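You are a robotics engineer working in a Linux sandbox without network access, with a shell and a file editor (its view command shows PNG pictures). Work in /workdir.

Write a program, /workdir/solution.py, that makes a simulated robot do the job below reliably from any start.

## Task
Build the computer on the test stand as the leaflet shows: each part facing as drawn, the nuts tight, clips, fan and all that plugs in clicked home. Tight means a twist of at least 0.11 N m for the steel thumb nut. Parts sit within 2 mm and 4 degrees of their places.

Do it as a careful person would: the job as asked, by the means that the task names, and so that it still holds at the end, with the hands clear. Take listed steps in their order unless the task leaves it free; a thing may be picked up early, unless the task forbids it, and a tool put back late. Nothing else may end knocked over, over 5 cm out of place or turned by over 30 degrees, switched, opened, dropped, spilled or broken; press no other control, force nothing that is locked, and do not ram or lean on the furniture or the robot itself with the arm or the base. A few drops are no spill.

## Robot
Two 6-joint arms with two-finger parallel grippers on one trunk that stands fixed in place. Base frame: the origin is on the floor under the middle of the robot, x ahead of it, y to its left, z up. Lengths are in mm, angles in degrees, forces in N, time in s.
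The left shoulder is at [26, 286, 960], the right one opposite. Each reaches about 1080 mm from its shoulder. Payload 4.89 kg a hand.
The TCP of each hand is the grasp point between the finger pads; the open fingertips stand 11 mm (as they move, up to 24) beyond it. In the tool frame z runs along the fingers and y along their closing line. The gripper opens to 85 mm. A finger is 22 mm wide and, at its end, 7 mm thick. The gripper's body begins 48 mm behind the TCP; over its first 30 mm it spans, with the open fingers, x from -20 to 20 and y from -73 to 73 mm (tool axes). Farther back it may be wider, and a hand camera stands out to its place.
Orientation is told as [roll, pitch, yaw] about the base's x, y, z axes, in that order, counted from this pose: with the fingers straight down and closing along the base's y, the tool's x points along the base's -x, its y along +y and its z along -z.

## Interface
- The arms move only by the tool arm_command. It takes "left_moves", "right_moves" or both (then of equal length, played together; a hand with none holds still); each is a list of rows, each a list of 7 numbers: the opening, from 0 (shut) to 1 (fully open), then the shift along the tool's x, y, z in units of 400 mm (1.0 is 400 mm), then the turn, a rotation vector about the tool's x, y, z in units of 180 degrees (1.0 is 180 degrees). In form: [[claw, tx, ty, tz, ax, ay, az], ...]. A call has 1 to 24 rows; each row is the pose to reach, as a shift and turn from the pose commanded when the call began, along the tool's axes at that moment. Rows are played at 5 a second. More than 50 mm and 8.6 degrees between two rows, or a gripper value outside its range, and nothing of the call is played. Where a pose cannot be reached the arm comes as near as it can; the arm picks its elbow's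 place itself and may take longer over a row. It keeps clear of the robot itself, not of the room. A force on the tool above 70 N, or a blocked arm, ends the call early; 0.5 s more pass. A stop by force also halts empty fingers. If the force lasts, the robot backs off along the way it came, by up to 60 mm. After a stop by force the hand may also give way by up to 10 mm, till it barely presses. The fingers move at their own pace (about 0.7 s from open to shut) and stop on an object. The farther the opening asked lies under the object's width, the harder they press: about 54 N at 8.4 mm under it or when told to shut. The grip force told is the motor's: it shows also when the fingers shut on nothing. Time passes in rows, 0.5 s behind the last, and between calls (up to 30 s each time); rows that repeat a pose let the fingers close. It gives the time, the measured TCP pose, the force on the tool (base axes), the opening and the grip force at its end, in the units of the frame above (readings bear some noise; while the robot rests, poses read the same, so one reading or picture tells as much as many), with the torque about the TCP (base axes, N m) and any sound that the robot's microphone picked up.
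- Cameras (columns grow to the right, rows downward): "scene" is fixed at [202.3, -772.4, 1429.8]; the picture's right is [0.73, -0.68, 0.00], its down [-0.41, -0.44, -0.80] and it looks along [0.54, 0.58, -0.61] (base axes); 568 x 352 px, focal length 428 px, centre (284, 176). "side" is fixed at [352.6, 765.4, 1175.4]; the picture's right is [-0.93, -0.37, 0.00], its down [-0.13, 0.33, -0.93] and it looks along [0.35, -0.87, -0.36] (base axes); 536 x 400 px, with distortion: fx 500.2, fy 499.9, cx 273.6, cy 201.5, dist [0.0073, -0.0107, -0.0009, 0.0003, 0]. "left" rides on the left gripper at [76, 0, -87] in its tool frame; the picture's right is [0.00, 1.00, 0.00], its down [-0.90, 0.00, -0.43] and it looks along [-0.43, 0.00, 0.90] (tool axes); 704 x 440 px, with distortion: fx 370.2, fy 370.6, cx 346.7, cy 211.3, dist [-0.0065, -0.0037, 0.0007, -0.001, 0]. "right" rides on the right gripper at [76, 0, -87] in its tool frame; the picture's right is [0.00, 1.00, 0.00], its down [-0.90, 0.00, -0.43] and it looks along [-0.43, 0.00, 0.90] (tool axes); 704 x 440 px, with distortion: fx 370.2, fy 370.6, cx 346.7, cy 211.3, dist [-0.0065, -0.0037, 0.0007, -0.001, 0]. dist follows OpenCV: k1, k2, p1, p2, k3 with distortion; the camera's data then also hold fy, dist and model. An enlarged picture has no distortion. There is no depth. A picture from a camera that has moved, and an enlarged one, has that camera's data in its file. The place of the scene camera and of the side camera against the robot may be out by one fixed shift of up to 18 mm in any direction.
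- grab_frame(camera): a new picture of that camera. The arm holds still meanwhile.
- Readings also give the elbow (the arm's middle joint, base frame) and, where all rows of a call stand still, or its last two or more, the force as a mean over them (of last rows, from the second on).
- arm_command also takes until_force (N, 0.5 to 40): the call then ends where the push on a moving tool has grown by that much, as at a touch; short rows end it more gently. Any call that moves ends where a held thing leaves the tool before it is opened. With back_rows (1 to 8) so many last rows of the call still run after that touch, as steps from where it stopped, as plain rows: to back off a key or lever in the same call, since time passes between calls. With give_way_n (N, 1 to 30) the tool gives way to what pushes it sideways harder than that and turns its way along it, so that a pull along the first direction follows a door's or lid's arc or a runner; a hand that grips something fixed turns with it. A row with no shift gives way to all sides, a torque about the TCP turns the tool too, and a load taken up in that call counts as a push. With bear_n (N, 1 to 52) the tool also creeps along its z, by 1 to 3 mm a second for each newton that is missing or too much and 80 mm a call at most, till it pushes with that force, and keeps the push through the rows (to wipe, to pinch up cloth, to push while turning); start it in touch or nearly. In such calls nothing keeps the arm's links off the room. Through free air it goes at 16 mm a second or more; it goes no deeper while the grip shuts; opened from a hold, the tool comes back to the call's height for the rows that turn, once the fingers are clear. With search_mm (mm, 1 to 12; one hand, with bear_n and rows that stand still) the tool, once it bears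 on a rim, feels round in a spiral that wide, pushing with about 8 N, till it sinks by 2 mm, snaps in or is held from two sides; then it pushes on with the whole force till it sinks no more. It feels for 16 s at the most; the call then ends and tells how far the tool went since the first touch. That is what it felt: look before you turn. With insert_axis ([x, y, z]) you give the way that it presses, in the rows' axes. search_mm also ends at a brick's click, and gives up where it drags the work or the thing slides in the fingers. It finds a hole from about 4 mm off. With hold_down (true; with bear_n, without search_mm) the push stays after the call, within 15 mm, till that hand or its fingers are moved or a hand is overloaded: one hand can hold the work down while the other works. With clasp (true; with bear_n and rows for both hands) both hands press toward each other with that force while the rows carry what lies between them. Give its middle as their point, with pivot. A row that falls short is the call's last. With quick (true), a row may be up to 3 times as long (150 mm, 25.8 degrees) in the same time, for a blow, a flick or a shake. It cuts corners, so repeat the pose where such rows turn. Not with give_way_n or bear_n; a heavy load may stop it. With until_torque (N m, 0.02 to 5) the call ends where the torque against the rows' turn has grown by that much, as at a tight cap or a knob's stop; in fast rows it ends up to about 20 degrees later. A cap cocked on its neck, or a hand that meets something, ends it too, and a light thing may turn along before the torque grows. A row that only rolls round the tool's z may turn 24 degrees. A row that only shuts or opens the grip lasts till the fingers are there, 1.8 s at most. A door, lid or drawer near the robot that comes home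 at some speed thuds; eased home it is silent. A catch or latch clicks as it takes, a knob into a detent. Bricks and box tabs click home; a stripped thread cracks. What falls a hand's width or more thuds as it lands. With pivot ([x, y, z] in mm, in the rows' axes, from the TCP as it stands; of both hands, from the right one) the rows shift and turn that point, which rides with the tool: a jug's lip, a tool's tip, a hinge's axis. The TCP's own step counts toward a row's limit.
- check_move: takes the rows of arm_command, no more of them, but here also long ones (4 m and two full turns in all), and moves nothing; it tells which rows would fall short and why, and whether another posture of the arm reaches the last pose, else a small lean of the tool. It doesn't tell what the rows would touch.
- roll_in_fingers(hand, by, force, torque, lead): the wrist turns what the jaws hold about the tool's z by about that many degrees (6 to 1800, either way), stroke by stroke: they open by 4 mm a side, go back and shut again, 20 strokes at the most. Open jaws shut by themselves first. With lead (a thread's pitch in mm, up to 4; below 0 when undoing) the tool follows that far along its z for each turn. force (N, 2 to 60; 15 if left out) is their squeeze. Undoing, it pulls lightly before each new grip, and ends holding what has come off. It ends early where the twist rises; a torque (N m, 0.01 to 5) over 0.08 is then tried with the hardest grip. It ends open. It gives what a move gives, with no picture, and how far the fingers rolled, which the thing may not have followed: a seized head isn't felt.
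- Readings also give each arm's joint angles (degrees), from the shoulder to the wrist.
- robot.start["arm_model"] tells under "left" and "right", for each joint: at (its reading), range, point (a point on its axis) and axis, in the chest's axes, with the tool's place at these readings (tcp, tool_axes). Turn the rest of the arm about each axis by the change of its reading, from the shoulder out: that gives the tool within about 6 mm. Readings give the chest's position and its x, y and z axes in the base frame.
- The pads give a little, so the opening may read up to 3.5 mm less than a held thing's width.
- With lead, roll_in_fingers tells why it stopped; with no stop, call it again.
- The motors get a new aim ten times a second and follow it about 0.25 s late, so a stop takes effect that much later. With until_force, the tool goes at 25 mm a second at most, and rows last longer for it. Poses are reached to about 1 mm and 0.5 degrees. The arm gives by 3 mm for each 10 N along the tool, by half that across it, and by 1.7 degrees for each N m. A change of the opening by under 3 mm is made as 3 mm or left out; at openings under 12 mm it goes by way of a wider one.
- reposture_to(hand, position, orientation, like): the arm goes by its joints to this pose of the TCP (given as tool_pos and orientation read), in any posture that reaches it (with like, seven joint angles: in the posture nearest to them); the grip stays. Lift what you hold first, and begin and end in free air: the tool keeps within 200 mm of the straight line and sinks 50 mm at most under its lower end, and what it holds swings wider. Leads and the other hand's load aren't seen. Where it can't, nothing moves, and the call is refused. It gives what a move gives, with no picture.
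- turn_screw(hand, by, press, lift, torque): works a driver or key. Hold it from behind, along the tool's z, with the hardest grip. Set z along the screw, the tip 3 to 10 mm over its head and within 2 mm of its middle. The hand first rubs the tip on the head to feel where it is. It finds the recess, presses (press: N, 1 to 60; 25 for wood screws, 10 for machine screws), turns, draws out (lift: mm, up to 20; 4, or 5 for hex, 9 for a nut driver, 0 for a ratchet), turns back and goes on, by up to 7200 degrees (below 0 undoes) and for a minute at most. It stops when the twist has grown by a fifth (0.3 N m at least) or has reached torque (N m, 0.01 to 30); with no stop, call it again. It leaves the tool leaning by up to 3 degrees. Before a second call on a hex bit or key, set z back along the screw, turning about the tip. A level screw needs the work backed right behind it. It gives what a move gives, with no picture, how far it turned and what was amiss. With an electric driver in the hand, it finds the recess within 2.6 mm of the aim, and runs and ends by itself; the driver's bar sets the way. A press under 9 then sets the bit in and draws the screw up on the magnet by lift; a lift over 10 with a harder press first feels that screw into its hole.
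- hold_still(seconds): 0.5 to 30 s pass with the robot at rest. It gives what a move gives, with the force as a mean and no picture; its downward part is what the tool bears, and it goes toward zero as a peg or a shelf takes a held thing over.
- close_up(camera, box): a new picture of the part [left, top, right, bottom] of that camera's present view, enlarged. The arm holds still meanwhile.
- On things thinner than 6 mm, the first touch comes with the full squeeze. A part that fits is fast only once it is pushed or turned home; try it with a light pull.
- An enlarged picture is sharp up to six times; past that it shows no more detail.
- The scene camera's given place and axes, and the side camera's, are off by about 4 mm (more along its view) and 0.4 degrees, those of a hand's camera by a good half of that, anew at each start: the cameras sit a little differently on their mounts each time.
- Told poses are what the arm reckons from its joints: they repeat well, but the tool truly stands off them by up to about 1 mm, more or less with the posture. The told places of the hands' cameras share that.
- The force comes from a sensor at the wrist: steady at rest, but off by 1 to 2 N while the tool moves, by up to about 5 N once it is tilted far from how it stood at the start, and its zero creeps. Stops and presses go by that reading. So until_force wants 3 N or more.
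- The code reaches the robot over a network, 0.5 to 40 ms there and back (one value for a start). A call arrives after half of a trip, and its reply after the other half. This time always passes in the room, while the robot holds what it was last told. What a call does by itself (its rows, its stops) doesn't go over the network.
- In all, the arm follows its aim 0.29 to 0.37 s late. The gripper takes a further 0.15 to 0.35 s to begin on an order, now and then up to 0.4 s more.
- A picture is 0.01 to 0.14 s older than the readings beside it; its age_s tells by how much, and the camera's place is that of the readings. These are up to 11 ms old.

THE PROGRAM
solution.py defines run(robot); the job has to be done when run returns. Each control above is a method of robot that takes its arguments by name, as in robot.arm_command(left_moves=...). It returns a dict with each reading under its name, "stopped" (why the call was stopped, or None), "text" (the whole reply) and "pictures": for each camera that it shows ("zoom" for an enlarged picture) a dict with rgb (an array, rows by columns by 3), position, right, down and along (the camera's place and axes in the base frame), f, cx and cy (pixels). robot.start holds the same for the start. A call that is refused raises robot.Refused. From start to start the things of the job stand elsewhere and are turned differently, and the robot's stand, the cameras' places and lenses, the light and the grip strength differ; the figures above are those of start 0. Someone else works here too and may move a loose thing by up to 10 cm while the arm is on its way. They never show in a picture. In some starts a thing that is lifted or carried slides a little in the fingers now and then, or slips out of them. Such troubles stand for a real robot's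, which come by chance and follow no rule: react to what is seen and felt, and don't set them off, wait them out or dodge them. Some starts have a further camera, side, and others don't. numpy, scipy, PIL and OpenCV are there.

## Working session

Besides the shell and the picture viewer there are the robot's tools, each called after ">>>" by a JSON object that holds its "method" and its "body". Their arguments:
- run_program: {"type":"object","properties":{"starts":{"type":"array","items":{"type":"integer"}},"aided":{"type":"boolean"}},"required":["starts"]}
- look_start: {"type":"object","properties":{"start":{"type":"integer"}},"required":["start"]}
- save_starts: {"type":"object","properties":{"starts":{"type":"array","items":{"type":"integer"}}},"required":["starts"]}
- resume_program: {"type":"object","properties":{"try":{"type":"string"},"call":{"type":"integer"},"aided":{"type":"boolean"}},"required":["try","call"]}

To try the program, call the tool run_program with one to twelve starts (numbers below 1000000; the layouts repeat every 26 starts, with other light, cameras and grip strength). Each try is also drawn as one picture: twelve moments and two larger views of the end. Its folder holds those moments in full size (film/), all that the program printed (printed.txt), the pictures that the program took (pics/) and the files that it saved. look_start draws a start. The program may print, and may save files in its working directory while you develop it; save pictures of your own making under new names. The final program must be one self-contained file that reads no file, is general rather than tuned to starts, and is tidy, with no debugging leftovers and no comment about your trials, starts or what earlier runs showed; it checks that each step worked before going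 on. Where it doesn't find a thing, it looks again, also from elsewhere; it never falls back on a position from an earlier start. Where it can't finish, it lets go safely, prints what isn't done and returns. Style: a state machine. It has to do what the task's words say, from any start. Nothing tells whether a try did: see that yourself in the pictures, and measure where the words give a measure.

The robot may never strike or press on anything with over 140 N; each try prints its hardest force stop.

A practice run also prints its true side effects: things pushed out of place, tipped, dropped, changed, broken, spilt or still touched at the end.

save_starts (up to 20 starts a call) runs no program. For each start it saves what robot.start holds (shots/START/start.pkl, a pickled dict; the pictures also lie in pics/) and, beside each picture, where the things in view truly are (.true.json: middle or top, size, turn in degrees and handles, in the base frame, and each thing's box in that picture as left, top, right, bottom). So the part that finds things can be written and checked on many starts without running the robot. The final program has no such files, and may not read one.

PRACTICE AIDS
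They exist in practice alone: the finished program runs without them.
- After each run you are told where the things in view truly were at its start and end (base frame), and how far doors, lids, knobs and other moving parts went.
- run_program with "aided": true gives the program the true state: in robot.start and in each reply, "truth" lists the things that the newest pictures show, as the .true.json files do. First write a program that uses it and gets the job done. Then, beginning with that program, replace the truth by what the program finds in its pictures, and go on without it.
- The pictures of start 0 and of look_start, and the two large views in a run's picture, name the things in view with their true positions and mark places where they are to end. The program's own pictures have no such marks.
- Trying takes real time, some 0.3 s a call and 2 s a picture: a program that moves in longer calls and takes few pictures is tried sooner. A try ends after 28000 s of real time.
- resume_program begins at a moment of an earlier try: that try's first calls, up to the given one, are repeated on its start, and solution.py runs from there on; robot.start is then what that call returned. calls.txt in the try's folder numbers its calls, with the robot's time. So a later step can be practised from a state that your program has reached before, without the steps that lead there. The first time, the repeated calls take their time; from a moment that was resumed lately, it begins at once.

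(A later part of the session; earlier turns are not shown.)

```bash
cd /workdir && cat src/m_plan.py
```

```text
# ----------------------------------------------------------------------------
# Planning: which hand takes a part, how, and by what way it comes to its seat.
# ----------------------------------------------------------------------------

MOST_TILT = 66.0
HOVER, LIFT = 5.0, 35.0
AWKWARD, DEAD_END = 26.0, 120.0
NUT_WIDTH, LEAST_HOLD = 16.0, 6.6
# What is up as a nut is turned over in stages: it is stood on its rim, and then let go leaning, so that it falls flat.
NUT_STAGES = [unit(vec(1, 0, -0.2)), unit(vec(1, 0, 1.3))]
TURNS = Rotation.random(900, random_state=1).as_matrix()


def fingertip_heights(tools, widths):
    """How high the lowest corner of the fingertips stands at each tool pose."""
    x, y, z, height = np.moveaxis(tools[..., 2, :], -1, 0)
    return height + z * fingertip_reach(widths) - 11 * np.abs(x) - (widths / 2 + 9) * np.abs(y)


class Site:
    """Poses at which one hand may take a part or let it go, with what each grasp costs at each of them.

    Reach is worked out for all grasps at once, room only for those that come into question.
    At a tight site the fingers may graze things, and the hand makes do with less room.
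    """

    def __init__(self, arm, grasps, poses, obstacles, floor, lift, retreat, tight=False):
        self.arm, self.grasps, self.obstacles, self.retreat = arm, grasps, obstacles, retreat
        self.finger_gap, self.body_gap, self.spread = (-0.4, 1.0, 7.0) if tight else (0.6, 4.0, 13.0)
        self.tools = poses @ grasps.tools[:, None]
        tilts = angle_between(self.tools[..., :3, 2], -EZ)
        usable = (tilts < MOST_TILT) & (fingertip_heights(self.tools, grasps.widths[:, None]) > floor + self.finger_gap)
        tools = self.tools[usable]
        ease = np.min([arm.kinematics.ease(t) for t in (tools, shifted(tools, EZ * lift), backed(tools, retreat))], 0)
        self.costs = np.full(tilts.shape, np.inf)
        self.costs[usable] = np.where(ease > JOINT_MARGIN, (tilts[usable] / 25) ** 2 + 12 / np.maximum(ease, 1), np.inf)
        self.checked = np.zeros(len(tilts), bool)

    def check(self, rows):
        """Add what lack of room costs these grasps."""
        rows = rows[~self.checked[rows]]
        self.checked[rows] = True
        for width in np.unique(self.grasps.widths[rows]):
            alike = rows[self.grasps.widths[rows] == width]
            row, column = np.nonzero(np.isfinite(self.costs[alike]))
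            if len(row):
                self.costs[alike[row], column] += self._room_costs(self.tools[alike[row], column], width)

    def _room_costs(self, tools, width):
        costs = np.full(len(tools), np.inf)
        narrow = Boxes.at(finger_spans(width + 4, width), tools).gaps(self.obstacles, 3)
        fits = narrow > self.finger_gap
        if fits.any():
            tools, narrow = tools[fits], narrow[fits]
            wide = Boxes.at(finger_spans(min(width + 13, FULL_OPENING)), tools).gaps(self.obstacles, 1)
            body = Boxes.joined([Boxes.at(body_spans(min(width + self.spread, FULL_OPENING)), tools)] + [
                link_boxes(self.arm.kinematics, self.arm.kinematics.solve(t)) for t in (tools, backed(tools, self.retreat))])
            body = body.gaps(self.obstacles, 12)
            cramped = 4 / np.maximum(narrow, 0.8) + 8 * np.maximum(0.8 - narrow, 0) + 1.5 * (wide < 0.5) + 3 * np.maximum(4 - body, 0)
            costs[fits] = np.where(body > self.body_gap, cramped + 12 / np.maximum(body, 1), np.inf)
        return costs

    def tool(self, row):
        return self.tools[row, self.costs[row].argmin()]


def cheapest_grasps(sites, count=1, limit=np.inf):
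    """The cheapest grasps that fit at all the sites, one of each group, as (cost, row)."""
    grasps, checked = sites[0].grasps, np.zeros(len(sites[0].checked), bool)
    chunk = max(24, 240 // max(site.costs.shape[1] for site in sites))
    while True:
        totals = grasps.costs + sum(site.costs.min(1) for site in sites)
        order = np.argsort(totals)[:np.sum(totals < limit)]
        sure = order[checked[order]]
        leaders = sure[np.sort(np.unique(grasps.groups[sure], return_index=True)[1])][:count]
        bound = totals[leaders[-1]] if len(leaders) == count else limit
        rows = order[~checked[order] & (totals[order] + 2.3 * len(sites) < bound)][:chunk]
        if not len(rows):
            return [(totals[row], row) for row in leaders]
        checked[rows] = True
        for site in sites:
            site.check(rows)
            rows = rows[np.isfinite(site.costs[rows].min(1))]


class Way:
    """A hand's way to a part or with it: the tool's pose at its end, the grasp, and what all that follows costs.

    seats tells that it ends in the part's seat; shift is by how much the fingertips then push the part.
    """

    def __init__(self, cost, arm, tool, grasp, seats=False, shift=None):
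        self.cost, self.arm, self.tool, self.grasp, self.seats, self.shift = cost, arm, tool, grasp, seats, shift


def cheapest(ways):
    return min((way for way in ways if way), key=lambda way: way.cost, default=None)


class Planner:
    """Finds ways in a scene."""

    def __init__(self, scene, arms):
        self.scene, self.arms = scene, arms

    def other(self, arm):
        return self.arms[arm is self.arms[0]]

    def pick_site(self, arm, thing, placed=None, tight=False, rough=None):
        """Each grasp's cost at a thing where it lies, or at another place; what failed on it before costs more."""
        poses = thing.pose[None] if rough else thing.kind.equals(thing.pose if placed is None else placed)
        site = Site(arm, rough or thing.kind.grasps, poses, self.scene.obstacles([thing]), self.scene.level,
                    LIFT / 2 if tight else LIFT, APPROACH, tight)
        site.costs += self._failures(site, thing)
        return site

    @staticmethod
    def _failures(site, thing):
        """What likeness to the grasps that have failed on a thing costs at a site."""
        misses = [distance(site.tools, tool) for tool in thing.failed_grasps]
        return sum(5 * np.exp(-(shift / 8) ** 2 - (turn / 25) ** 2) for shift, turn in misses)

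    def seat_site(self, arm, thing, seat, grasps, tight=False):
        kind, rise = thing.kind, thing.kind.entry + HOVER + 8
        turns = pose(rotation=yaws(48)) if kind is NUT else kind.symmetries
        return Site(arm, grasps, shifted(seat, kind.drop * EZ) @ turns, self.scene.obstacles([thing]),
                    seat[2, 3] - 45, rise - kind.drop, rise, tight)

    @staticmethod
    def _way(cost, site, row, thing):
        grasps = site.grasps
        return Way(cost, site.arm, site.tool(row), Grasp(thing, inverse(grasps.tools[row]), grasps.widths[row], grasps.exact))

    def _direct(self, picks, seats, thing):
        best = None
        for pick in sorted(picks, key=lambda site: site.costs.min()):
            for cost, row in cheapest_grasps([pick, seats[pick.arm]], limit=best.cost if best else np.inf):
                best = self._way(cost, pick, row, thing)
        return best

    def _free_spots(self, thing, up):
        return self.scene.free_spots(thing, up, [arm.kinematics.base for arm in self.arms])

    def _way_aside(self, thing, tight=False, rough=None):
        picks = [self.pick_site(arm, thing, None, tight, rough) for arm in self.arms]
        ways = [self._way(cost, site, row, thing) for site in picks for cost, row in cheapest_grasps([site], 10)]
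        return next((way for way in sorted(ways, key=lambda way: way.cost) if self.way_down(way.arm, way.grasp, way.tool @ way.grasp.hold)), None)

    def way_aside(self, thing):
        """The best way to take a thing up in order to lay it on a free spot; if need be a tight or rough grasp, or a nudge."""
        way = self._way_aside(thing)
        if not (way and way.cost < AWKWARD):
            way = cheapest([way, self._way_aside(thing, True)])
        if thing.kind is BOARD or (way and way.cost < AWKWARD):
            return way
        rough = rough_grasps(thing.kind.shape, thing.pose)
        return cheapest([way, rough and self._way_aside(thing, True, rough), self.way_to_nudge(thing)])

    @staticmethod
    def _next_stage(thing, lain):
        """For a nut that is not upright, what is to be up when it is let go next, in a list."""
        return [up for up in NUT_STAGES if thing.kind is NUT and up[2] > lain[2, 2] + 0.45][:1]

    def way_to_turn(self, thing):
        """The best way to take up a nut that is not upright, so that it can be turned by a stage."""
        ways = []
        for up, arm in itertools.product(self._next_stage(thing, thing.pose), self.arms):
            pick = self.pick_site(arm, thing)
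            spots = shifted(self._free_spots(thing, up)[0].reshape(-1, SPOT_YAWS, 4, 4)[::9].reshape(-1, 4, 4), 3.5 * EZ)
            down = Site(arm, NUT.grasps, spots, self.scene.obstacles([thing]), self.scene.level, 20, 20)
            ways += [self._way(cost, pick, row, thing) for cost, row in cheapest_grasps([pick, down])]
        return cheapest(ways)

    def _free_shifts(self, thing):
        """The shifts over the bench in which a thing meets nothing, as (what they and the pick after them cost, shift)."""
        obstacles = self.scene.obstacles([thing])

        def room(shift):
            path = shifted(thing.pose, np.linspace(0, 1, 16)[:, None] * shift + 2 * EZ)
            return Boxes.at(thing.kind.shape.hull, path, 0).gaps(obstacles, 2)[0]

        ways = direction(heading(self.scene.stand.pose[:3, 0]) + np.arange(0, 360, 22.5))
        for shift in np.concatenate([25 * ways, 50 * ways, 85 * ways]):
            place = self.scene.local(thing.centre + shift)
            if room(shift) > room(0 * shift) - 1 and all(low < x < high for x, (low, high) in zip(place, FREE_BENCH[:2])):
                picks = [self.pick_site(arm, thing, shifted(thing.pose, shift)) for arm in self.arms]
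                yield min([cost for site in picks for cost, _ in cheapest_grasps([site])] + [60]) + length(shift) / 20, shift

    def way_to_nudge(self, thing):
        """The best way to push a thing, with shut fingertips, to where a hand gets at it more easily."""
        foot = thing.centre * (1, 1, 0) + apply(thing.pose, thing.kind.shape.vertices)[:, 2].min() * EZ
        obstacles, ways = self.scene.obstacles([thing]), []
        for onward, shift in sorted(self._free_shifts(thing), key=lambda choice: choice[0]):
            if ways and onward / 2 + 10 > cheapest(ways).cost:
                break
            frame = pose(foot, rot(EZ, heading(shift)))
            pushers, stroke = nudges(thing.kind.shape, inverse(frame) @ thing.pose), shift + 4 * unit(shift)
            for arm in self.arms:
                sites = [Site(arm, pushers, shifted(frame, share * stroke)[None], obstacles, foot[2], 0, 25, True) for share in (0, 0.33, 0.67, 1)]
                sites[0].costs += 6 * self._failures(sites[0], thing)
                ways += [Way(6 + onward / 2 + cost / 4, arm, sites[0].tool(row), None, shift=stroke) for cost, row in cheapest_grasps(sites)]
        return cheapest(ways)

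    def way_to_seat(self, thing, seat):
        """The best way to take a thing up so that it reaches its seat, directly or by way of the other hand."""
        picks = [self.pick_site(arm, thing) for arm in self.arms]
        seats = {arm: self.seat_site(arm, thing, seat, thing.kind.grasps) for arm in self.arms}
        best = self._direct(picks, seats, thing)
        if thing.kind in (BOARD, NUT) or (best and best.cost < AWKWARD):
            return best
        for pick in picks:
            givers = cheapest_grasps([pick], 70)
            takers = self._takers(seats[self.other(pick.arm)], thing) if givers else []
            for cost, row in givers:
                if not takers or (best and cost + takers[0][0] + 4 > best.cost):
                    break
                way = self._way(cost, pick, row, thing)
                meeting = self._handover(pick.arm, way.grasp, takers, best.cost - cost if best else np.inf)
                if meeting:
                    way.cost += meeting.cost
                    best = cheapest([best, way])
        return best

    def way_on(self, arm, seat):
        """Where a held thing goes next on its way to a seat: into it, to the other hand, or down for a better grasp."""
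        grasp = arm.grasp
        passable = grasp.exact and grasp.thing.kind not in (BOARD, NUT)
        way = self.way_in(arm, grasp, seat) if grasp.exact else None
        if passable and not (way and way.cost < AWKWARD):
            way = cheapest([way, self.way_over(arm, seat)])
        way = way or self.way_down(arm, grasp, grasp.thing.pose, seat)
        if passable and not (way and way.cost < DEAD_END):
            return self.way_over(arm, seat, and_back=True) or way
        return way

    def way_in(self, arm, grasp, seat):
        """The tool's pose at the seat for a grasp that is had already."""
        site = self.seat_site(arm, grasp.thing, seat, Grasps.single(inverse(grasp.hold), grasp.width), True)
        return cheapest(Way(cost, arm, shifted(site.tool(0), -grasp.thing.kind.drop * EZ), grasp, True) for cost, _ in cheapest_grasps([site]))

    def _ways_down(self, arm, grasp, up):
        """For each yaw the best way to a free spot, as (way, the thing's pose there); fingers that stand out let it fall a little."""
        thing = grasp.thing
        spots, costs = self._free_spots(thing, up)
        if not len(spots):
            return []
        grounds = np.min(spots[:, 2, :3] @ thing.kind.shape.vertices.T, axis=1) + spots[:, 2, 3]
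        falls = np.maximum(grounds + 0.3 - fingertip_heights(spots @ inverse(grasp.hold), grasp.width), 0)
        site = Site(arm, Grasps.single(inverse(grasp.hold), grasp.width), shifted(spots, falls[:, None] * EZ),
                    self.scene.obstacles([thing]), self.scene.level, 20, 20, True)
        site.check(np.arange(1))
        costs = np.where(falls < 15, site.costs[0] + costs + falls, np.inf)
        best = costs.reshape(-1, SPOT_YAWS).argmin(0) * SPOT_YAWS + np.arange(SPOT_YAWS)
        return [(Way(costs[k], arm, site.tools[0, k], grasp), spots[k]) for k in best if np.isfinite(costs[k])]

    def way_down(self, arm, grasp, lain, seat=None):
        """The way to a free spot where a held thing will lie as it has lain, and from which it best gets to a seat.

        A nut that is not upright is turned by a stage, if its grasp allows that.
        """
        thing, up = grasp.thing, grasp.thing.kind.side_up(lain)
        ups = [up, lain[2, :3]] if grasp.exact and angle_between(up, lain[2, :3]) > 8 else [lain[2, :3], up]
        stage = self._next_stage(thing, lain)
        ways = next(filter(None, (self._ways_down(arm, grasp, side) for side in stage + ups)), [])
        if seat is not None and not stage:
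            seats = {user: self.seat_site(user, thing, seat, thing.kind.grasps) for user in self.arms}
            for way, spot in ways:
                picks = [self.pick_site(user, thing, spot) for user in self.arms]
                onward = self._direct(picks, seats, thing)
                way.cost += min(onward.cost, 60) if onward else DEAD_END + self._unhandiness(picks, spot, seat, thing)
        return cheapest(way for way, _ in ways)

    @staticmethod
    def _unhandiness(picks, placed, seat, thing):
        """For a thing with no direct way to its seat: how hard it is to take up, or for the board, how far it has yet to turn."""
        if thing.kind is BOARD:
            return distance(placed, seat)[1] / 4
        return min([cost for site in picks for cost, _ in cheapest_grasps([site])] + [DEAD_END])

    def way_over(self, giver, seat, and_back=False):
        """The other hand's way to take over what the giver holds, to fit it or to give it back in a better grasp.

        The way's tool pose fixes where the two hands meet.
        """
        thing = giver.grasp.thing
        takers = self._takers(self.seat_site(giver if and_back else self.other(giver), thing, seat, thing.kind.grasps), thing)
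        return self._handover(giver, giver.grasp, self._go_betweens(takers, thing) if and_back and takers else takers)

    def _go_betweens(self, takers, thing):
        """Grasps from which one of the takers can take over, in the takers' form."""
        grasps = thing.kind.grasps
        order = np.argsort(grasps.costs)
        rows = order[np.unique(grasps.groups[order], return_index=True)[1]]
        tools, widths = grasps.tools[rows], grasps.widths[rows]
        onward = [cost + self._crowding(Grasp(thing, inverse(tool), width), tools, widths) for cost, tool, width in takers[:24:3]]
        return list(zip(grasps.costs[rows] + np.min(onward, 0), tools, widths))

    @staticmethod
    def _crowding(grasp, tools, widths):
        """What nearness to a hand in a grasp costs a second hand at tool poses in the thing's frame."""
        opened, costs = min(grasp.width + 14, FULL_OPENING), np.zeros(len(tools))
        first = Boxes.at(finger_spans(opened, grasp.width) + body_spans(opened), inverse(grasp.hold))
        for width in np.unique(widths):
            alike = widths == width
            gaps = Boxes.at(finger_spans(width + 14, width) + body_spans(width + 14), tools[alike]).gaps(first, 12)
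            costs[alike] = np.where(gaps > 2.2, 16 / np.maximum(gaps, 1), np.inf)
        return costs

    @staticmethod
    def _takers(site, thing):
        """Grasps that fit at a seat, as (cost, tool in the thing's frame, width), the cheapest first."""
        return [(cost, like @ site.grasps.tools[row], site.grasps.widths[row])
                for cost, row in cheapest_grasps([site], 240 // len(thing.kind.symmetries)) for like in thing.kind.symmetries]

    def _handover(self, giver, grasp, takers, limit=np.inf):
        if not takers:
            return None
        costs, tools, widths = map(np.array, zip(*takers))
        costs += self._crowding(grasp, tools, widths)
        for k in np.argsort(costs)[:4]:
            if costs[k] + 3 < limit:
                taking = Grasp(grasp.thing, inverse(tools[k]), widths[k])
                for cost, meeting in self._meeting(giver, grasp, taking):
                    return Way(costs[k] + cost, self.other(giver), meeting @ tools[k], taking)
        return None

    def _meeting(self, giver, giving, taking):
        """Yields (cost, pose of the thing) for places over the bench at which both hands can hold it."""
        taker, shape = self.other(giver), giving.thing.kind.shape
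        hands = ((giver, inverse(giving.hold)), (taker, inverse(taking.hold)))
        tilts = np.array([angle_between(TURNS @ tool[:3, 2], -EZ) for _, tool in hands])
        turns = np.argsort(tilts.max(0))[:160]
        places, place_costs = self.scene.meeting_places()
        poses = pose(places[:, None] - TURNS[turns] @ shape.centre, TURNS[turns]).reshape(-1, 4, 4)
        ease = np.min([arm.kinematics.ease(backed(poses @ tool, way)) for arm, tool in hands for way in (0, APPROACH + 10)], 0)
        costs = (place_costs[:, None] + (tilts.max(0)[turns] / 50) ** 2).ravel() + 25 / np.maximum(ease, 1)
        usable = np.flatnonzero(ease > 8)
        usable = usable[np.argsort(costs[usable])][:60]
        if not len(usable):
            return
        obstacles = self.scene.obstacles([giving.thing])
        postures = [arm.kinematics.solve(poses[usable] @ tool) for arm, tool in hands]
        gaps = np.minimum(giver.boxes(postures[0], giving.width + 14, giving).gaps(obstacles, 25),
                          taker.boxes(postures[1], taking.width + 14).gaps(obstacles, 25))
        for k in np.flatnonzero(gaps > 20):
            links = [link_boxes(arm.kinematics, q[k:k + 1]) for (arm, _), q in zip(hands, postures)]
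            if min(links[0].gaps(taker.boxes(postures[1][k], 40), 25)[0], links[1].gaps(giver.boxes(postures[0][k], 40), 25)[0]) > 20:
                yield costs[usable[k]], poses[usable[k]]

    def _leaning_site(self, arm, thing, point, width, leans, sides, heights, count):
        """A site for fingertips over a point of a thing, leaning and shifted along their width, at many yaws.

        The pads always reach down to LEAST_HOLD over the point.
        """
        tools, costs = [], []
        for lean, side, height in itertools.product(leans, sides, heights):
            turn = rot(EY, lean) @ FINGERS_DOWN
            tips = vec(side + 5 * turn[0, 2], 0, height + 11 * abs(turn[2, 0]))
            across, _, beyond = (LEAST_HOLD * EZ - tips) @ turn
            if abs(across) < 11 and beyond < 0:
                tools.append(pose(tips - turn[:, 2] * fingertip_reach(width), turn))
                costs.append((side / 4) ** 2 + height / 2 + (lean / 20) ** 2)
        rows = np.arange(len(tools))
        grasps = Grasps(np.array(tools), np.full(len(rows), width), np.array(costs), rows)
        site = Site(arm, grasps, pose(point, yaws(count)), self.scene.obstacles([thing]), point[2] - 1, 14, 14, True)
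        for chunk in np.array_split(rows, math.ceil(len(rows) / 5)):
            site.check(chunk)
        return site

    def way_to_press(self, thing):
        """The best pose of shut fingers on the top of a thing that sits in its seat."""
        top = apply(thing.pose, EZ * thing.kind.shape.high[2])
        sites = [self._leaning_site(arm, thing, top, 0.0, range(-30, 31, 5), [0], [0], 24) for arm in self.arms]
        return cheapest(Way(cost, site.arm, site.tool(row), None) for site in sites for cost, row in cheapest_grasps([site]))

    def strokes(self, arm, nut):
        """The best arc over which a hand can turn a nut on its stud: (cost, tool at the arc's start, degrees)."""
        arcs = []
        for choices in (([0], [0], [2]), (range(-33, 34, 2), range(-9, 10, 3), (2, 3, 4))):
            site = self._leaning_site(arm, nut, nut.pose[:3, 3], NUT_WIDTH, *choices, 72)
            for stroke in (10, 15, 20, 30, 40, 60, 90, 135, 180, 270):
                worst = np.max([np.roll(site.costs, k, 1) for k in range(stroke // 5 + 1)], 0) + site.grasps.costs[:, None]
                arcs.append((worst.min() + 300 / stroke, site.tools.reshape(-1, 4, 4)[worst.argmin()], stroke))
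            if min(arc[0] for arc in arcs) < 12:
                break
        return min(arcs, key=lambda arc: arc[0])
```

```bash
cd /workdir && sort -k2,2 -k7,7n /tmp/rl.txt | awk '$7<0.56' | cut -c1-170
```

```text
037_start26_0975 beeper False prior 0.64 judge 0.00 edge 0.00 vis 1.00 upz -0.06 low 1 mv 0 | SEARCH  step 17 t=2305 cpu=65
037_start26_0995 beeper False prior 0.67 judge 0.00 edge 0.00 vis 1.00 upz -0.07 low 0 mv 0 | SEARCH  step 17 t=2351 cpu=69
037_start26_1035 beeper False prior 0.56 judge 0.00 edge 0.00 vis 1.00 upz 0.04 low 2 mv 0 | SEARCH  step 17 t=2444 cpu=76
037_start26_1055 beeper False prior 0.55 judge 0.00 edge 0.00 vis 0.93 upz 0.05 low 2 mv 0 | SEARCH  step 17 t=2489 cpu=79
037_start26_1075 beeper False prior 0.61 judge 0.00 edge 0.00 vis 0.96 upz 0.03 low 1 mv 0 | SEARCH  step 17 t=2535 cpu=83
037_start33_0118 beeper False prior 0.72 judge 0.00 edge 0.00 vis 1.00 upz -0.02 low 5 mv 0 | SEARCH  step 0 t=248 cpu=25
037_start33_0137 beeper False prior 0.53 judge 0.00 edge 0.00 vis 1.00 upz -0.03 low 5 mv 0 | SEARCH  step 0 t=300 cpu=32
037_start33_0155 beeper False prior 0.53 judge 0.00 edge 0.00 vis 1.00 upz -0.02 low 5 mv 0 | SEARCH  step 0 t=348 cpu=40
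037_start33_0173 beeper False prior 0.52 judge 0.00 edge 0.00 vis 1.00 upz -0.03 low 5 mv 0 | SEARCH  step 0 t=396 cpu=47
037_start33_0191 beeper False prior 0.54 judge 0.00 edge 0.00 vis 1.00 upz -0.03 low 5 mv 0 | SEARCH  step 0 t=444 cpu=53
037_start33_0209 beeper False prior 0.52 judge 0.00 edge 0.00 vis 1.00 upz -0.03 low 5 mv 0 | SEARCH  step 0 t=491 cpu=60
039_start26_0155 beeper False prior 0.65 judge 0.00 edge 0.00 vis 1.00 upz -0.06 low 0 mv 0 | SEARCH  step 1 t=319 cpu=26
039_start26_0206 beeper False prior 0.58 judge 0.00 edge 0.00 vis 1.00 upz -0.02 low 1 mv 0 | SEARCH  step 1 t=435 cpu=38
037_start26_1015 beeper False prior 0.58 judge 0.01 edge 0.02 vis 1.00 upz 0.03 low 1 mv 0 | SEARCH  step 17 t=2397 cpu=72
037_start30_1077 beeper True prior 0.60 judge 0.39 edge 0.56 vis 1.00 upz -0.01 low 12 mv 2 | grips True 12.1 12.5
039_start26_0287 beeper True prior 0.62 judge 0.41 edge 0.59 vis 1.00 upz -0.07 low 11 mv 1 | grips True 11.9 12.5
037_start33_0163 beeper True prior 0.50 judge 0.52 edge 0.68 vis 1.00 upz -0.03 low 5 mv 2 | SEARCH  step 0 t=396 cpu=47
037_start33_0199 beeper True prior 0.50 judge 0.52 edge 0.68 vis 1.00 upz -0.03 low 5 mv 2 | SEARCH  step 0 t=491 cpu=60
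037_start33_0127 beeper True prior 0.59 judge 0.53 edge 0.68 vis 1.00 upz -0.03 low 5 mv 1 | SEARCH  step 0 t=300 cpu=32
037_start33_0145 beeper True prior 0.51 judge 0.53 edge 0.68 vis 1.00 upz -0.02 low 5 mv 2 | SEARCH  step 0 t=348 cpu=40
037_start33_0181 beeper True prior 0.50 judge 0.54 edge 0.70 vis 1.00 upz -0.03 low 5 mv 2 | SEARCH  step 0 t=444 cpu=53
037_start33_0217 beeper True prior 0.60 judge 0.54 edge 0.70 vis 1.00 upz -0.02 low 5 mv 1 | >> not done: mainboard, thumb nut, thumb nut, thum
037_start26_1045 beeper True prior 0.63 judge 0.55 edge 0.70 vis 0.99 upz 0.05 low 2 mv 1 | SEARCH  step 17 t=2489 cpu=79
039_start25_0096 coin_cell False prior 0.36 judge 0.11 edge 0.13 vis 0.57 upz 0.99 low 3 mv 0 | SEARCH  step 0 t=201 cpu=27
039_start3_0167 cooler_clip True prior 0.42 judge 0.35 edge 0.45 vis 0.87 upz 0.99 low 6 mv 3 | grips False 0.0 13.0
039_start3_0184 cooler_clip True prior 0.42 judge 0.42 edge 0.52 vis 0.84 upz 0.95 low 2 mv 5 | grips False 0.0 13.0
039_start3_0202 cooler_clip True prior 0.42 judge 0.43 edge 0.51 vis 0.87 upz 0.97 low 1 mv 6 | grips False 0.0 13.0
039_start3_0219 cooler_clip True prior 0.43 judge 0.43 edge 0.50 vis 0.90 upz 0.84 low 5 mv 6 | grips False 0.0 13.0
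039_start3_0236 cooler_clip True prior 0.43 judge 0.47 edge 0.58 vis 0.84 upz 0.72 low 7 mv 4 | grips False 0.0 13.0
037_start30_0141 diagnostic_card True prior 0.74 judge 0.54 edge 0.60 vis 0.97 upz -0.02 low 5 mv 1 | grips True 40.0 39.5
039_start25_0085 graphics_card True prior 0.38 judge 0.33 edge 0.52 vis 0.99 upz 1.00 low 13 mv 7 | SEARCH  step 0 t=201 cpu=27
037_start27_0102 graphics_card True prior 0.54 judge 0.43 edge 0.52 vis 1.00 upz 0.36 low 2 mv 22 | grips False 51.3 57.4
037_start30_1001 graphics_card True prior 0.60 judge 0.53 edge 0.60 vis 1.00 upz 0.04 low -3 mv 1 | grips True 58.1 57.4
037_start27_0093 graphics_card True prior 0.55 judge 0.54 edge 0.62 vis 1.00 upz 0.60 low 0 mv 0 | grips False 51.3 57.4
037_start33_0092 graphics_card True prior 0.63 judge 0.54 edge 0.60 vis 0.96 upz 0.00 low 5 mv 1 | grips True 58.0 57.4
037_start27_0085 graphics_card True prior 0.39 judge 0.55 edge 0.63 vis 1.00 upz 0.60 low 0 mv 5 | grips False 51.3 57.4
037_start28_0131 mainboard True prior 0.50 judge 0.52 edge 0.63 vis 1.00 upz 1.00 low 14 mv 0 | grips True 22.1 22.1
037_start38_0170 mainboard True prior 0.57 judge 0.53 edge 0.63 vis 1.00 upz 1.00 low 13 mv 1 | grips True 22.0 22.1
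039_start3_0198 mainboard True prior 0.55 judge 0.54 edge 0.61 vis 0.99 upz 1.00 low 11 mv 0 | grips False 0.0 13.0
037_start27_0182 mainboard True prior 0.58 judge 0.55 edge 0.64 vis 1.00 upz 1.00 low 14 mv 1 | grips True 22.1 22.1
037_start30_0183 mainboard True prior 0.53 judge 0.55 edge 0.63 vis 1.00 upz 1.00 low 14 mv 0 | grips True 22.0 22.1
039_start3_0163 mainboard True prior 0.57 judge 0.55 edge 0.63 vis 0.99 upz 1.00 low 11 mv 9 | grips False 0.0 13.0
039_start3_0180 mainboard True prior 0.55 judge 0.55 edge 0.63 vis 0.99 upz 1.00 low 11 mv 0 | grips False 0.0 13.0
039_start3_0232 mainboard True prior 0.56 judge 0.55 edge 0.63 vis 0.99 upz 1.00 low 11 mv 0 | grips False 0.0 13.0
039_start3_0251 mainboard True prior 0.55 judge 0.55 edge 0.63 vis 0.99 upz 1.00 low 11 mv 0 | >> locate: no hand gets at the mainboard
037_start38_0085 memory_module True prior 0.41 judge 0.35 edge 0.37 vis 0.99 upz 1.00 low 7 mv 1 | grips True 12.8 13.0
037_start28_0089 memory_module True prior 0.37 judge 0.39 edge 0.43 vis 0.99 upz 1.00 low 7 mv 1 | grips True 58.0 57.4
037_start28_0739 memory_module True prior 0.42 judge 0.43 edge 0.46 vis 1.00 upz 1.00 low 7 mv 0 | grips True 6.5 6.4
037_start28_0777 memory_module True prior 0.48 judge 0.43 edge 0.45 vis 1.00 upz 1.00 low 7 mv 1 | grips True 6.5 6.4
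037_start30_0803 memory_module True prior 0.45 judge 0.44 edge 0.43 vis 1.00 upz 1.00 low 7 mv 0 | grips True 6.4 6.4
037_start30_0085 memory_module True prior 0.41 judge 0.45 edge 0.44 vis 1.00 upz 1.00 low 7 mv 1 | grips True 15.6 16.0
037_start38_0757 memory_module True prior 0.42 judge 0.45 edge 0.44 vis 1.00 upz 1.00 low 7 mv 0 | grips True 6.5 6.4
037_start26_0683 memory_module True prior 0.43 judge 0.47 edge 0.48 vis 1.00 upz 1.00 low 7 mv 1 | grips True 6.3 6.4
037_start26_0834 network_card True prior 0.61 judge 0.50 edge 0.58 vis 1.00 upz 0.02 low 0 mv 2 | grips True 44.1 43.5
039_start16_0096 network_card True prior 0.58 judge 0.54 edge 0.59 vis 1.00 upz -0.00 low 6 mv 1 | grips True 38.9 43.5
037_start32_0849 power_module False prior 0.58 judge 0.00 edge 0.00 vis 1.00 upz -0.10 low -0 mv 0 | SEARCH  step 13 t=2028 cpu=45
037_start32_0869 power_module False prior 0.56 judge 0.00 edge 0.00 vis 1.00 upz -0.10 low 0 mv 0 | SEARCH  step 13 t=2076 cpu=47
037_start32_0889 power_module False prior 0.55 judge 0.00 edge 0.00 vis 1.00 upz -0.10 low -0 mv 0 | SEARCH  step 13 t=2126 cpu=50
037_start32_0909 power_module False prior 0.56 judge 0.00 edge 0.00 vis 1.00 upz -0.10 low 0 mv 0 | SEARCH  step 13 t=2174 cpu=52
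037_start32_0929 power_module False prior 0.57 judge 0.00 edge 0.00 vis 1.00 upz -0.10 low -0 mv 0 | SEARCH  step 13 t=2223 cpu=54
037_start32_0949 power_module False prior 0.59 judge 0.00 edge 0.00 vis 1.00 upz -0.10 low 0 mv 0 | SEARCH  step 13 t=2272 cpu=56
037_start38_0861 power_module True prior 0.50 judge 0.49 edge 0.60 vis 1.00 upz -0.10 low -0 mv 1 | grips True 52.0 52.2
037_start38_0845 power_module True prior 0.48 judge 0.50 edge 0.66 vis 1.00 upz -0.11 low -0 mv 3 | grips True 52.4 54.0
037_start28_0820 power_module True prior 0.57 judge 0.51 edge 0.68 vis 1.00 upz -0.11 low 0 mv 2 | grips True 52.0 52.2
037_start30_0089 power_module True prior 0.40 judge 0.51 edge 0.67 vis 0.86 upz -0.26 low -1 mv 1 | grips True 15.6 16.0
037_start30_0166 power_module True prior 0.53 judge 0.51 edge 0.68 vis 0.85 upz -0.19 low -2 mv 4 | grips True 51.9 52.2
037_start26_0786 power_module True prior 0.51 judge 0.52 edge 0.65 vis 0.99 upz -0.10 low 0 mv 0 | grips True 52.1 52.2
037_start30_0156 power_module True prior 0.51 judge 0.53 edge 0.69 vis 0.86 upz -0.26 low -1 mv 0 | grips True 51.9 52.2
037_start32_0879 power_module True prior 0.49 judge 0.55 edge 0.70 vis 1.00 upz -0.10 low -0 mv 1 | SEARCH  step 13 t=2126 cpu=50
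037_start33_0088 storage_stick True prior 0.41 judge 0.50 edge 0.57 vis 0.59 upz 1.00 low -1 mv 6 | grips True 58.0 57.4
037_start26_0543 storage_stick True prior 0.53 judge 0.55 edge 0.70 vis 1.00 upz 1.00 low -0 mv 5 | grips True 22.0 22.1
037_start28_0582 storage_stick True prior 0.50 judge 0.55 edge 0.69 vis 1.00 upz 1.00 low 0 mv 5 | grips True 22.1 22.1
037_start31_0130 thumb_nut False prior 0.66 judge 0.00 edge 0.00 vis 0.78 upz 1.00 low 5 mv 0 | SEARCH  step 0 t=260 cpu=20
037_start31_0648 thumb_nut False prior 0.26 judge 0.02 edge 0.03 vis 1.00 upz 0.05 low 4 mv 0 | SEARCH  step 4 t=1526 cpu=52
039_start25_0139 thumb_nut False prior 0.47 judge 0.02 edge 0.03 vis 0.86 upz 0.96 low 4 mv 0 | SEARCH  step 0 t=285 cpu=31
039_start25_0696 thumb_nut False prior 0.39 judge 0.03 edge 0.04 vis 0.35 upz 0.98 low 3 mv 0 | SEARCH  step 4 t=1726 cpu=78
037_start31_0304 thumb_nut False prior 0.42 judge 0.05 edge 0.07 vis 0.98 upz -0.06 low 21 mv 0 | SEARCH  step 1 t=599 cpu=40
037_start31_0312 thumb_nut False prior 0.26 judge 0.08 edge 0.11 vis 0.77 upz 0.99 low 1 mv 0 | SEARCH  step 1 t=613 cpu=41
039_start25_0757 thumb_nut False prior 0.36 judge 0.08 edge 0.11 vis 0.93 upz 0.97 low 6 mv 0 | SEARCH  step 4 t=1843 cpu=86
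037_start31_0639 thumb_nut False prior 0.34 judge 0.18 edge 0.22 vis 1.00 upz -0.06 low -0 mv 0 | SEARCH  step 4 t=1506 cpu=51
039_start25_0298 thumb_nut True prior 0.51 judge 0.21 edge 0.32 vis 0.61 upz 0.99 low -2 mv 11 | grips True 15.9 18.0
039_start25_0688 thumb_nut False prior 0.42 judge 0.22 edge 0.22 vis 0.08 upz 0.99 low 5 mv 0 | SEARCH  step 4 t=1710 cpu=77
039_start25_0746 thumb_nut False prior 0.35 judge 0.25 edge 0.28 vis 1.00 upz 0.08 low 1 mv 0 | SEARCH  step 4 t=1817 cpu=84
039_start25_0639 thumb_nut True prior 0.42 judge 0.28 edge 0.31 vis 1.00 upz 0.86 low 7 mv 1 | grips False 0.0 16.0
039_start25_0612 thumb_nut True prior 0.42 judge 0.29 edge 0.32 vis 1.00 upz 0.92 low 10 mv 15 | >> pick: the fingers met something on their way
039_start25_0626 thumb_nut True prior 0.42 judge 0.29 edge 0.32 vis 1.00 upz 0.82 low 6 mv 3 | grips False 0.0 16.0
039_start25_0598 thumb_nut True prior 0.42 judge 0.30 edge 0.37 vis 1.00 upz 0.83 low 12 mv 9 | >> pick: the fingers met something on their way
039_start25_0313 thumb_nut True prior 0.42 judge 0.32 edge 0.40 vis 1.00 upz 0.89 low 9 mv 5 | >> pick: the fingers met something on their way
039_start25_0654 thumb_nut True prior 0.42 judge 0.33 edge 0.39 vis 1.00 upz 0.84 low -3 mv 11 | grips True 15.9 16.0
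039_start25_0511 thumb_nut True prior 0.42 judge 0.34 edge 0.43 vis 1.00 upz 0.87 low 4 mv 5 | >> pick: the fingers met something on their way
037_start29_1705 thumb_nut True prior 0.70 judge 0.35 edge 0.47 vis 0.88 upz 1.00 low 20 mv 1 | grips True 15.6 16.0
037_start28_0161 thumb_nut True prior 0.78 judge 0.39 edge 0.59 vis 1.00 upz 1.00 low 13 mv 1 | grips True 15.6 16.0
039_start0_0215 thumb_nut True prior 0.74 judge 0.40 edge 0.54 vis 1.00 upz 0.10 low 12 mv 2 | grips True 14.9 16.0
037_start31_0291 thumb_nut True prior 0.21 judge 0.41 edge 0.48 vis 0.91 upz 1.00 low 7 mv 12 | SEARCH  step 1 t=576 cpu=38
037_start32_0481 thumb_nut True prior 0.74 judge 0.42 edge 0.61 vis 1.00 upz 1.00 low 12 mv 1 | grips True 16.0 16.0
037_start35_0178 thumb_nut True prior 0.44 judge 0.42 edge 0.63 vis 1.00 upz 1.00 low 13 mv 2 | grips True 14.8 16.0
037_start30_0210 thumb_nut True prior 0.58 judge 0.43 edge 0.64 vis 1.00 upz 1.00 low 12 mv 1 | grips True 16.1 16.0
037_start27_0209 thumb_nut True prior 0.54 judge 0.45 edge 0.66 vis 1.00 upz 1.00 low 13 mv 0 | grips True 15.6 16.0
037_start35_0233 thumb_nut True prior 0.62 judge 0.45 edge 0.68 vis 1.00 upz 1.00 low 13 mv 1 | grips True 15.6 16.0
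039_start25_0280 thumb_nut True prior 0.93 judge 0.45 edge 0.66 vis 0.94 upz -1.00 low 13 mv 21 | grips True 15.3 16.0
039_start16_0090 thumb_nut True prior 0.39 judge 0.46 edge 0.65 vis 1.00 upz 1.00 low 12 mv 0 | grips True 38.9 43.5
039_start16_0541 thumb_nut True prior 0.46 judge 0.46 edge 0.66 vis 1.00 upz 1.00 low 13 mv 0 | grips True 15.7 16.0
039_start25_0527 thumb_nut True prior 0.45 judge 0.48 edge 0.59 vis 0.97 upz 0.00 low 12 mv 5 | grips True 14.7 16.0
039_start0_0155 thumb_nut True prior 0.92 judge 0.49 edge 0.63 vis 0.93 upz -0.02 low 11 mv 4 | grips True 14.9 16.0
039_start9_0178 thumb_nut True prior 0.47 judge 0.49 edge 0.67 vis 1.00 upz 1.00 low 13 mv 1 | grips True 15.3 16.0
037_start38_0135 thumb_nut True prior 0.57 judge 0.50 edge 0.63 vis 0.78 upz 1.00 low 6 mv 5 | grips True 15.7 16.0
037_start38_0256 thumb_nut True prior 0.50 judge 0.53 edge 0.76 vis 0.80 upz 1.00 low 10 mv 2 | grips True 16.0 16.0
039_start25_0821 thumb_nut True prior 0.50 judge 0.54 edge 0.75 vis 0.90 upz 1.00 low 13 mv 6 | grips True 15.9 16.0
039_start9_0194 thumb_nut True prior 0.55 judge 0.55 edge 0.73 vis 1.00 upz 1.00 low 13 mv 0 | grips True 15.0 16.0
```

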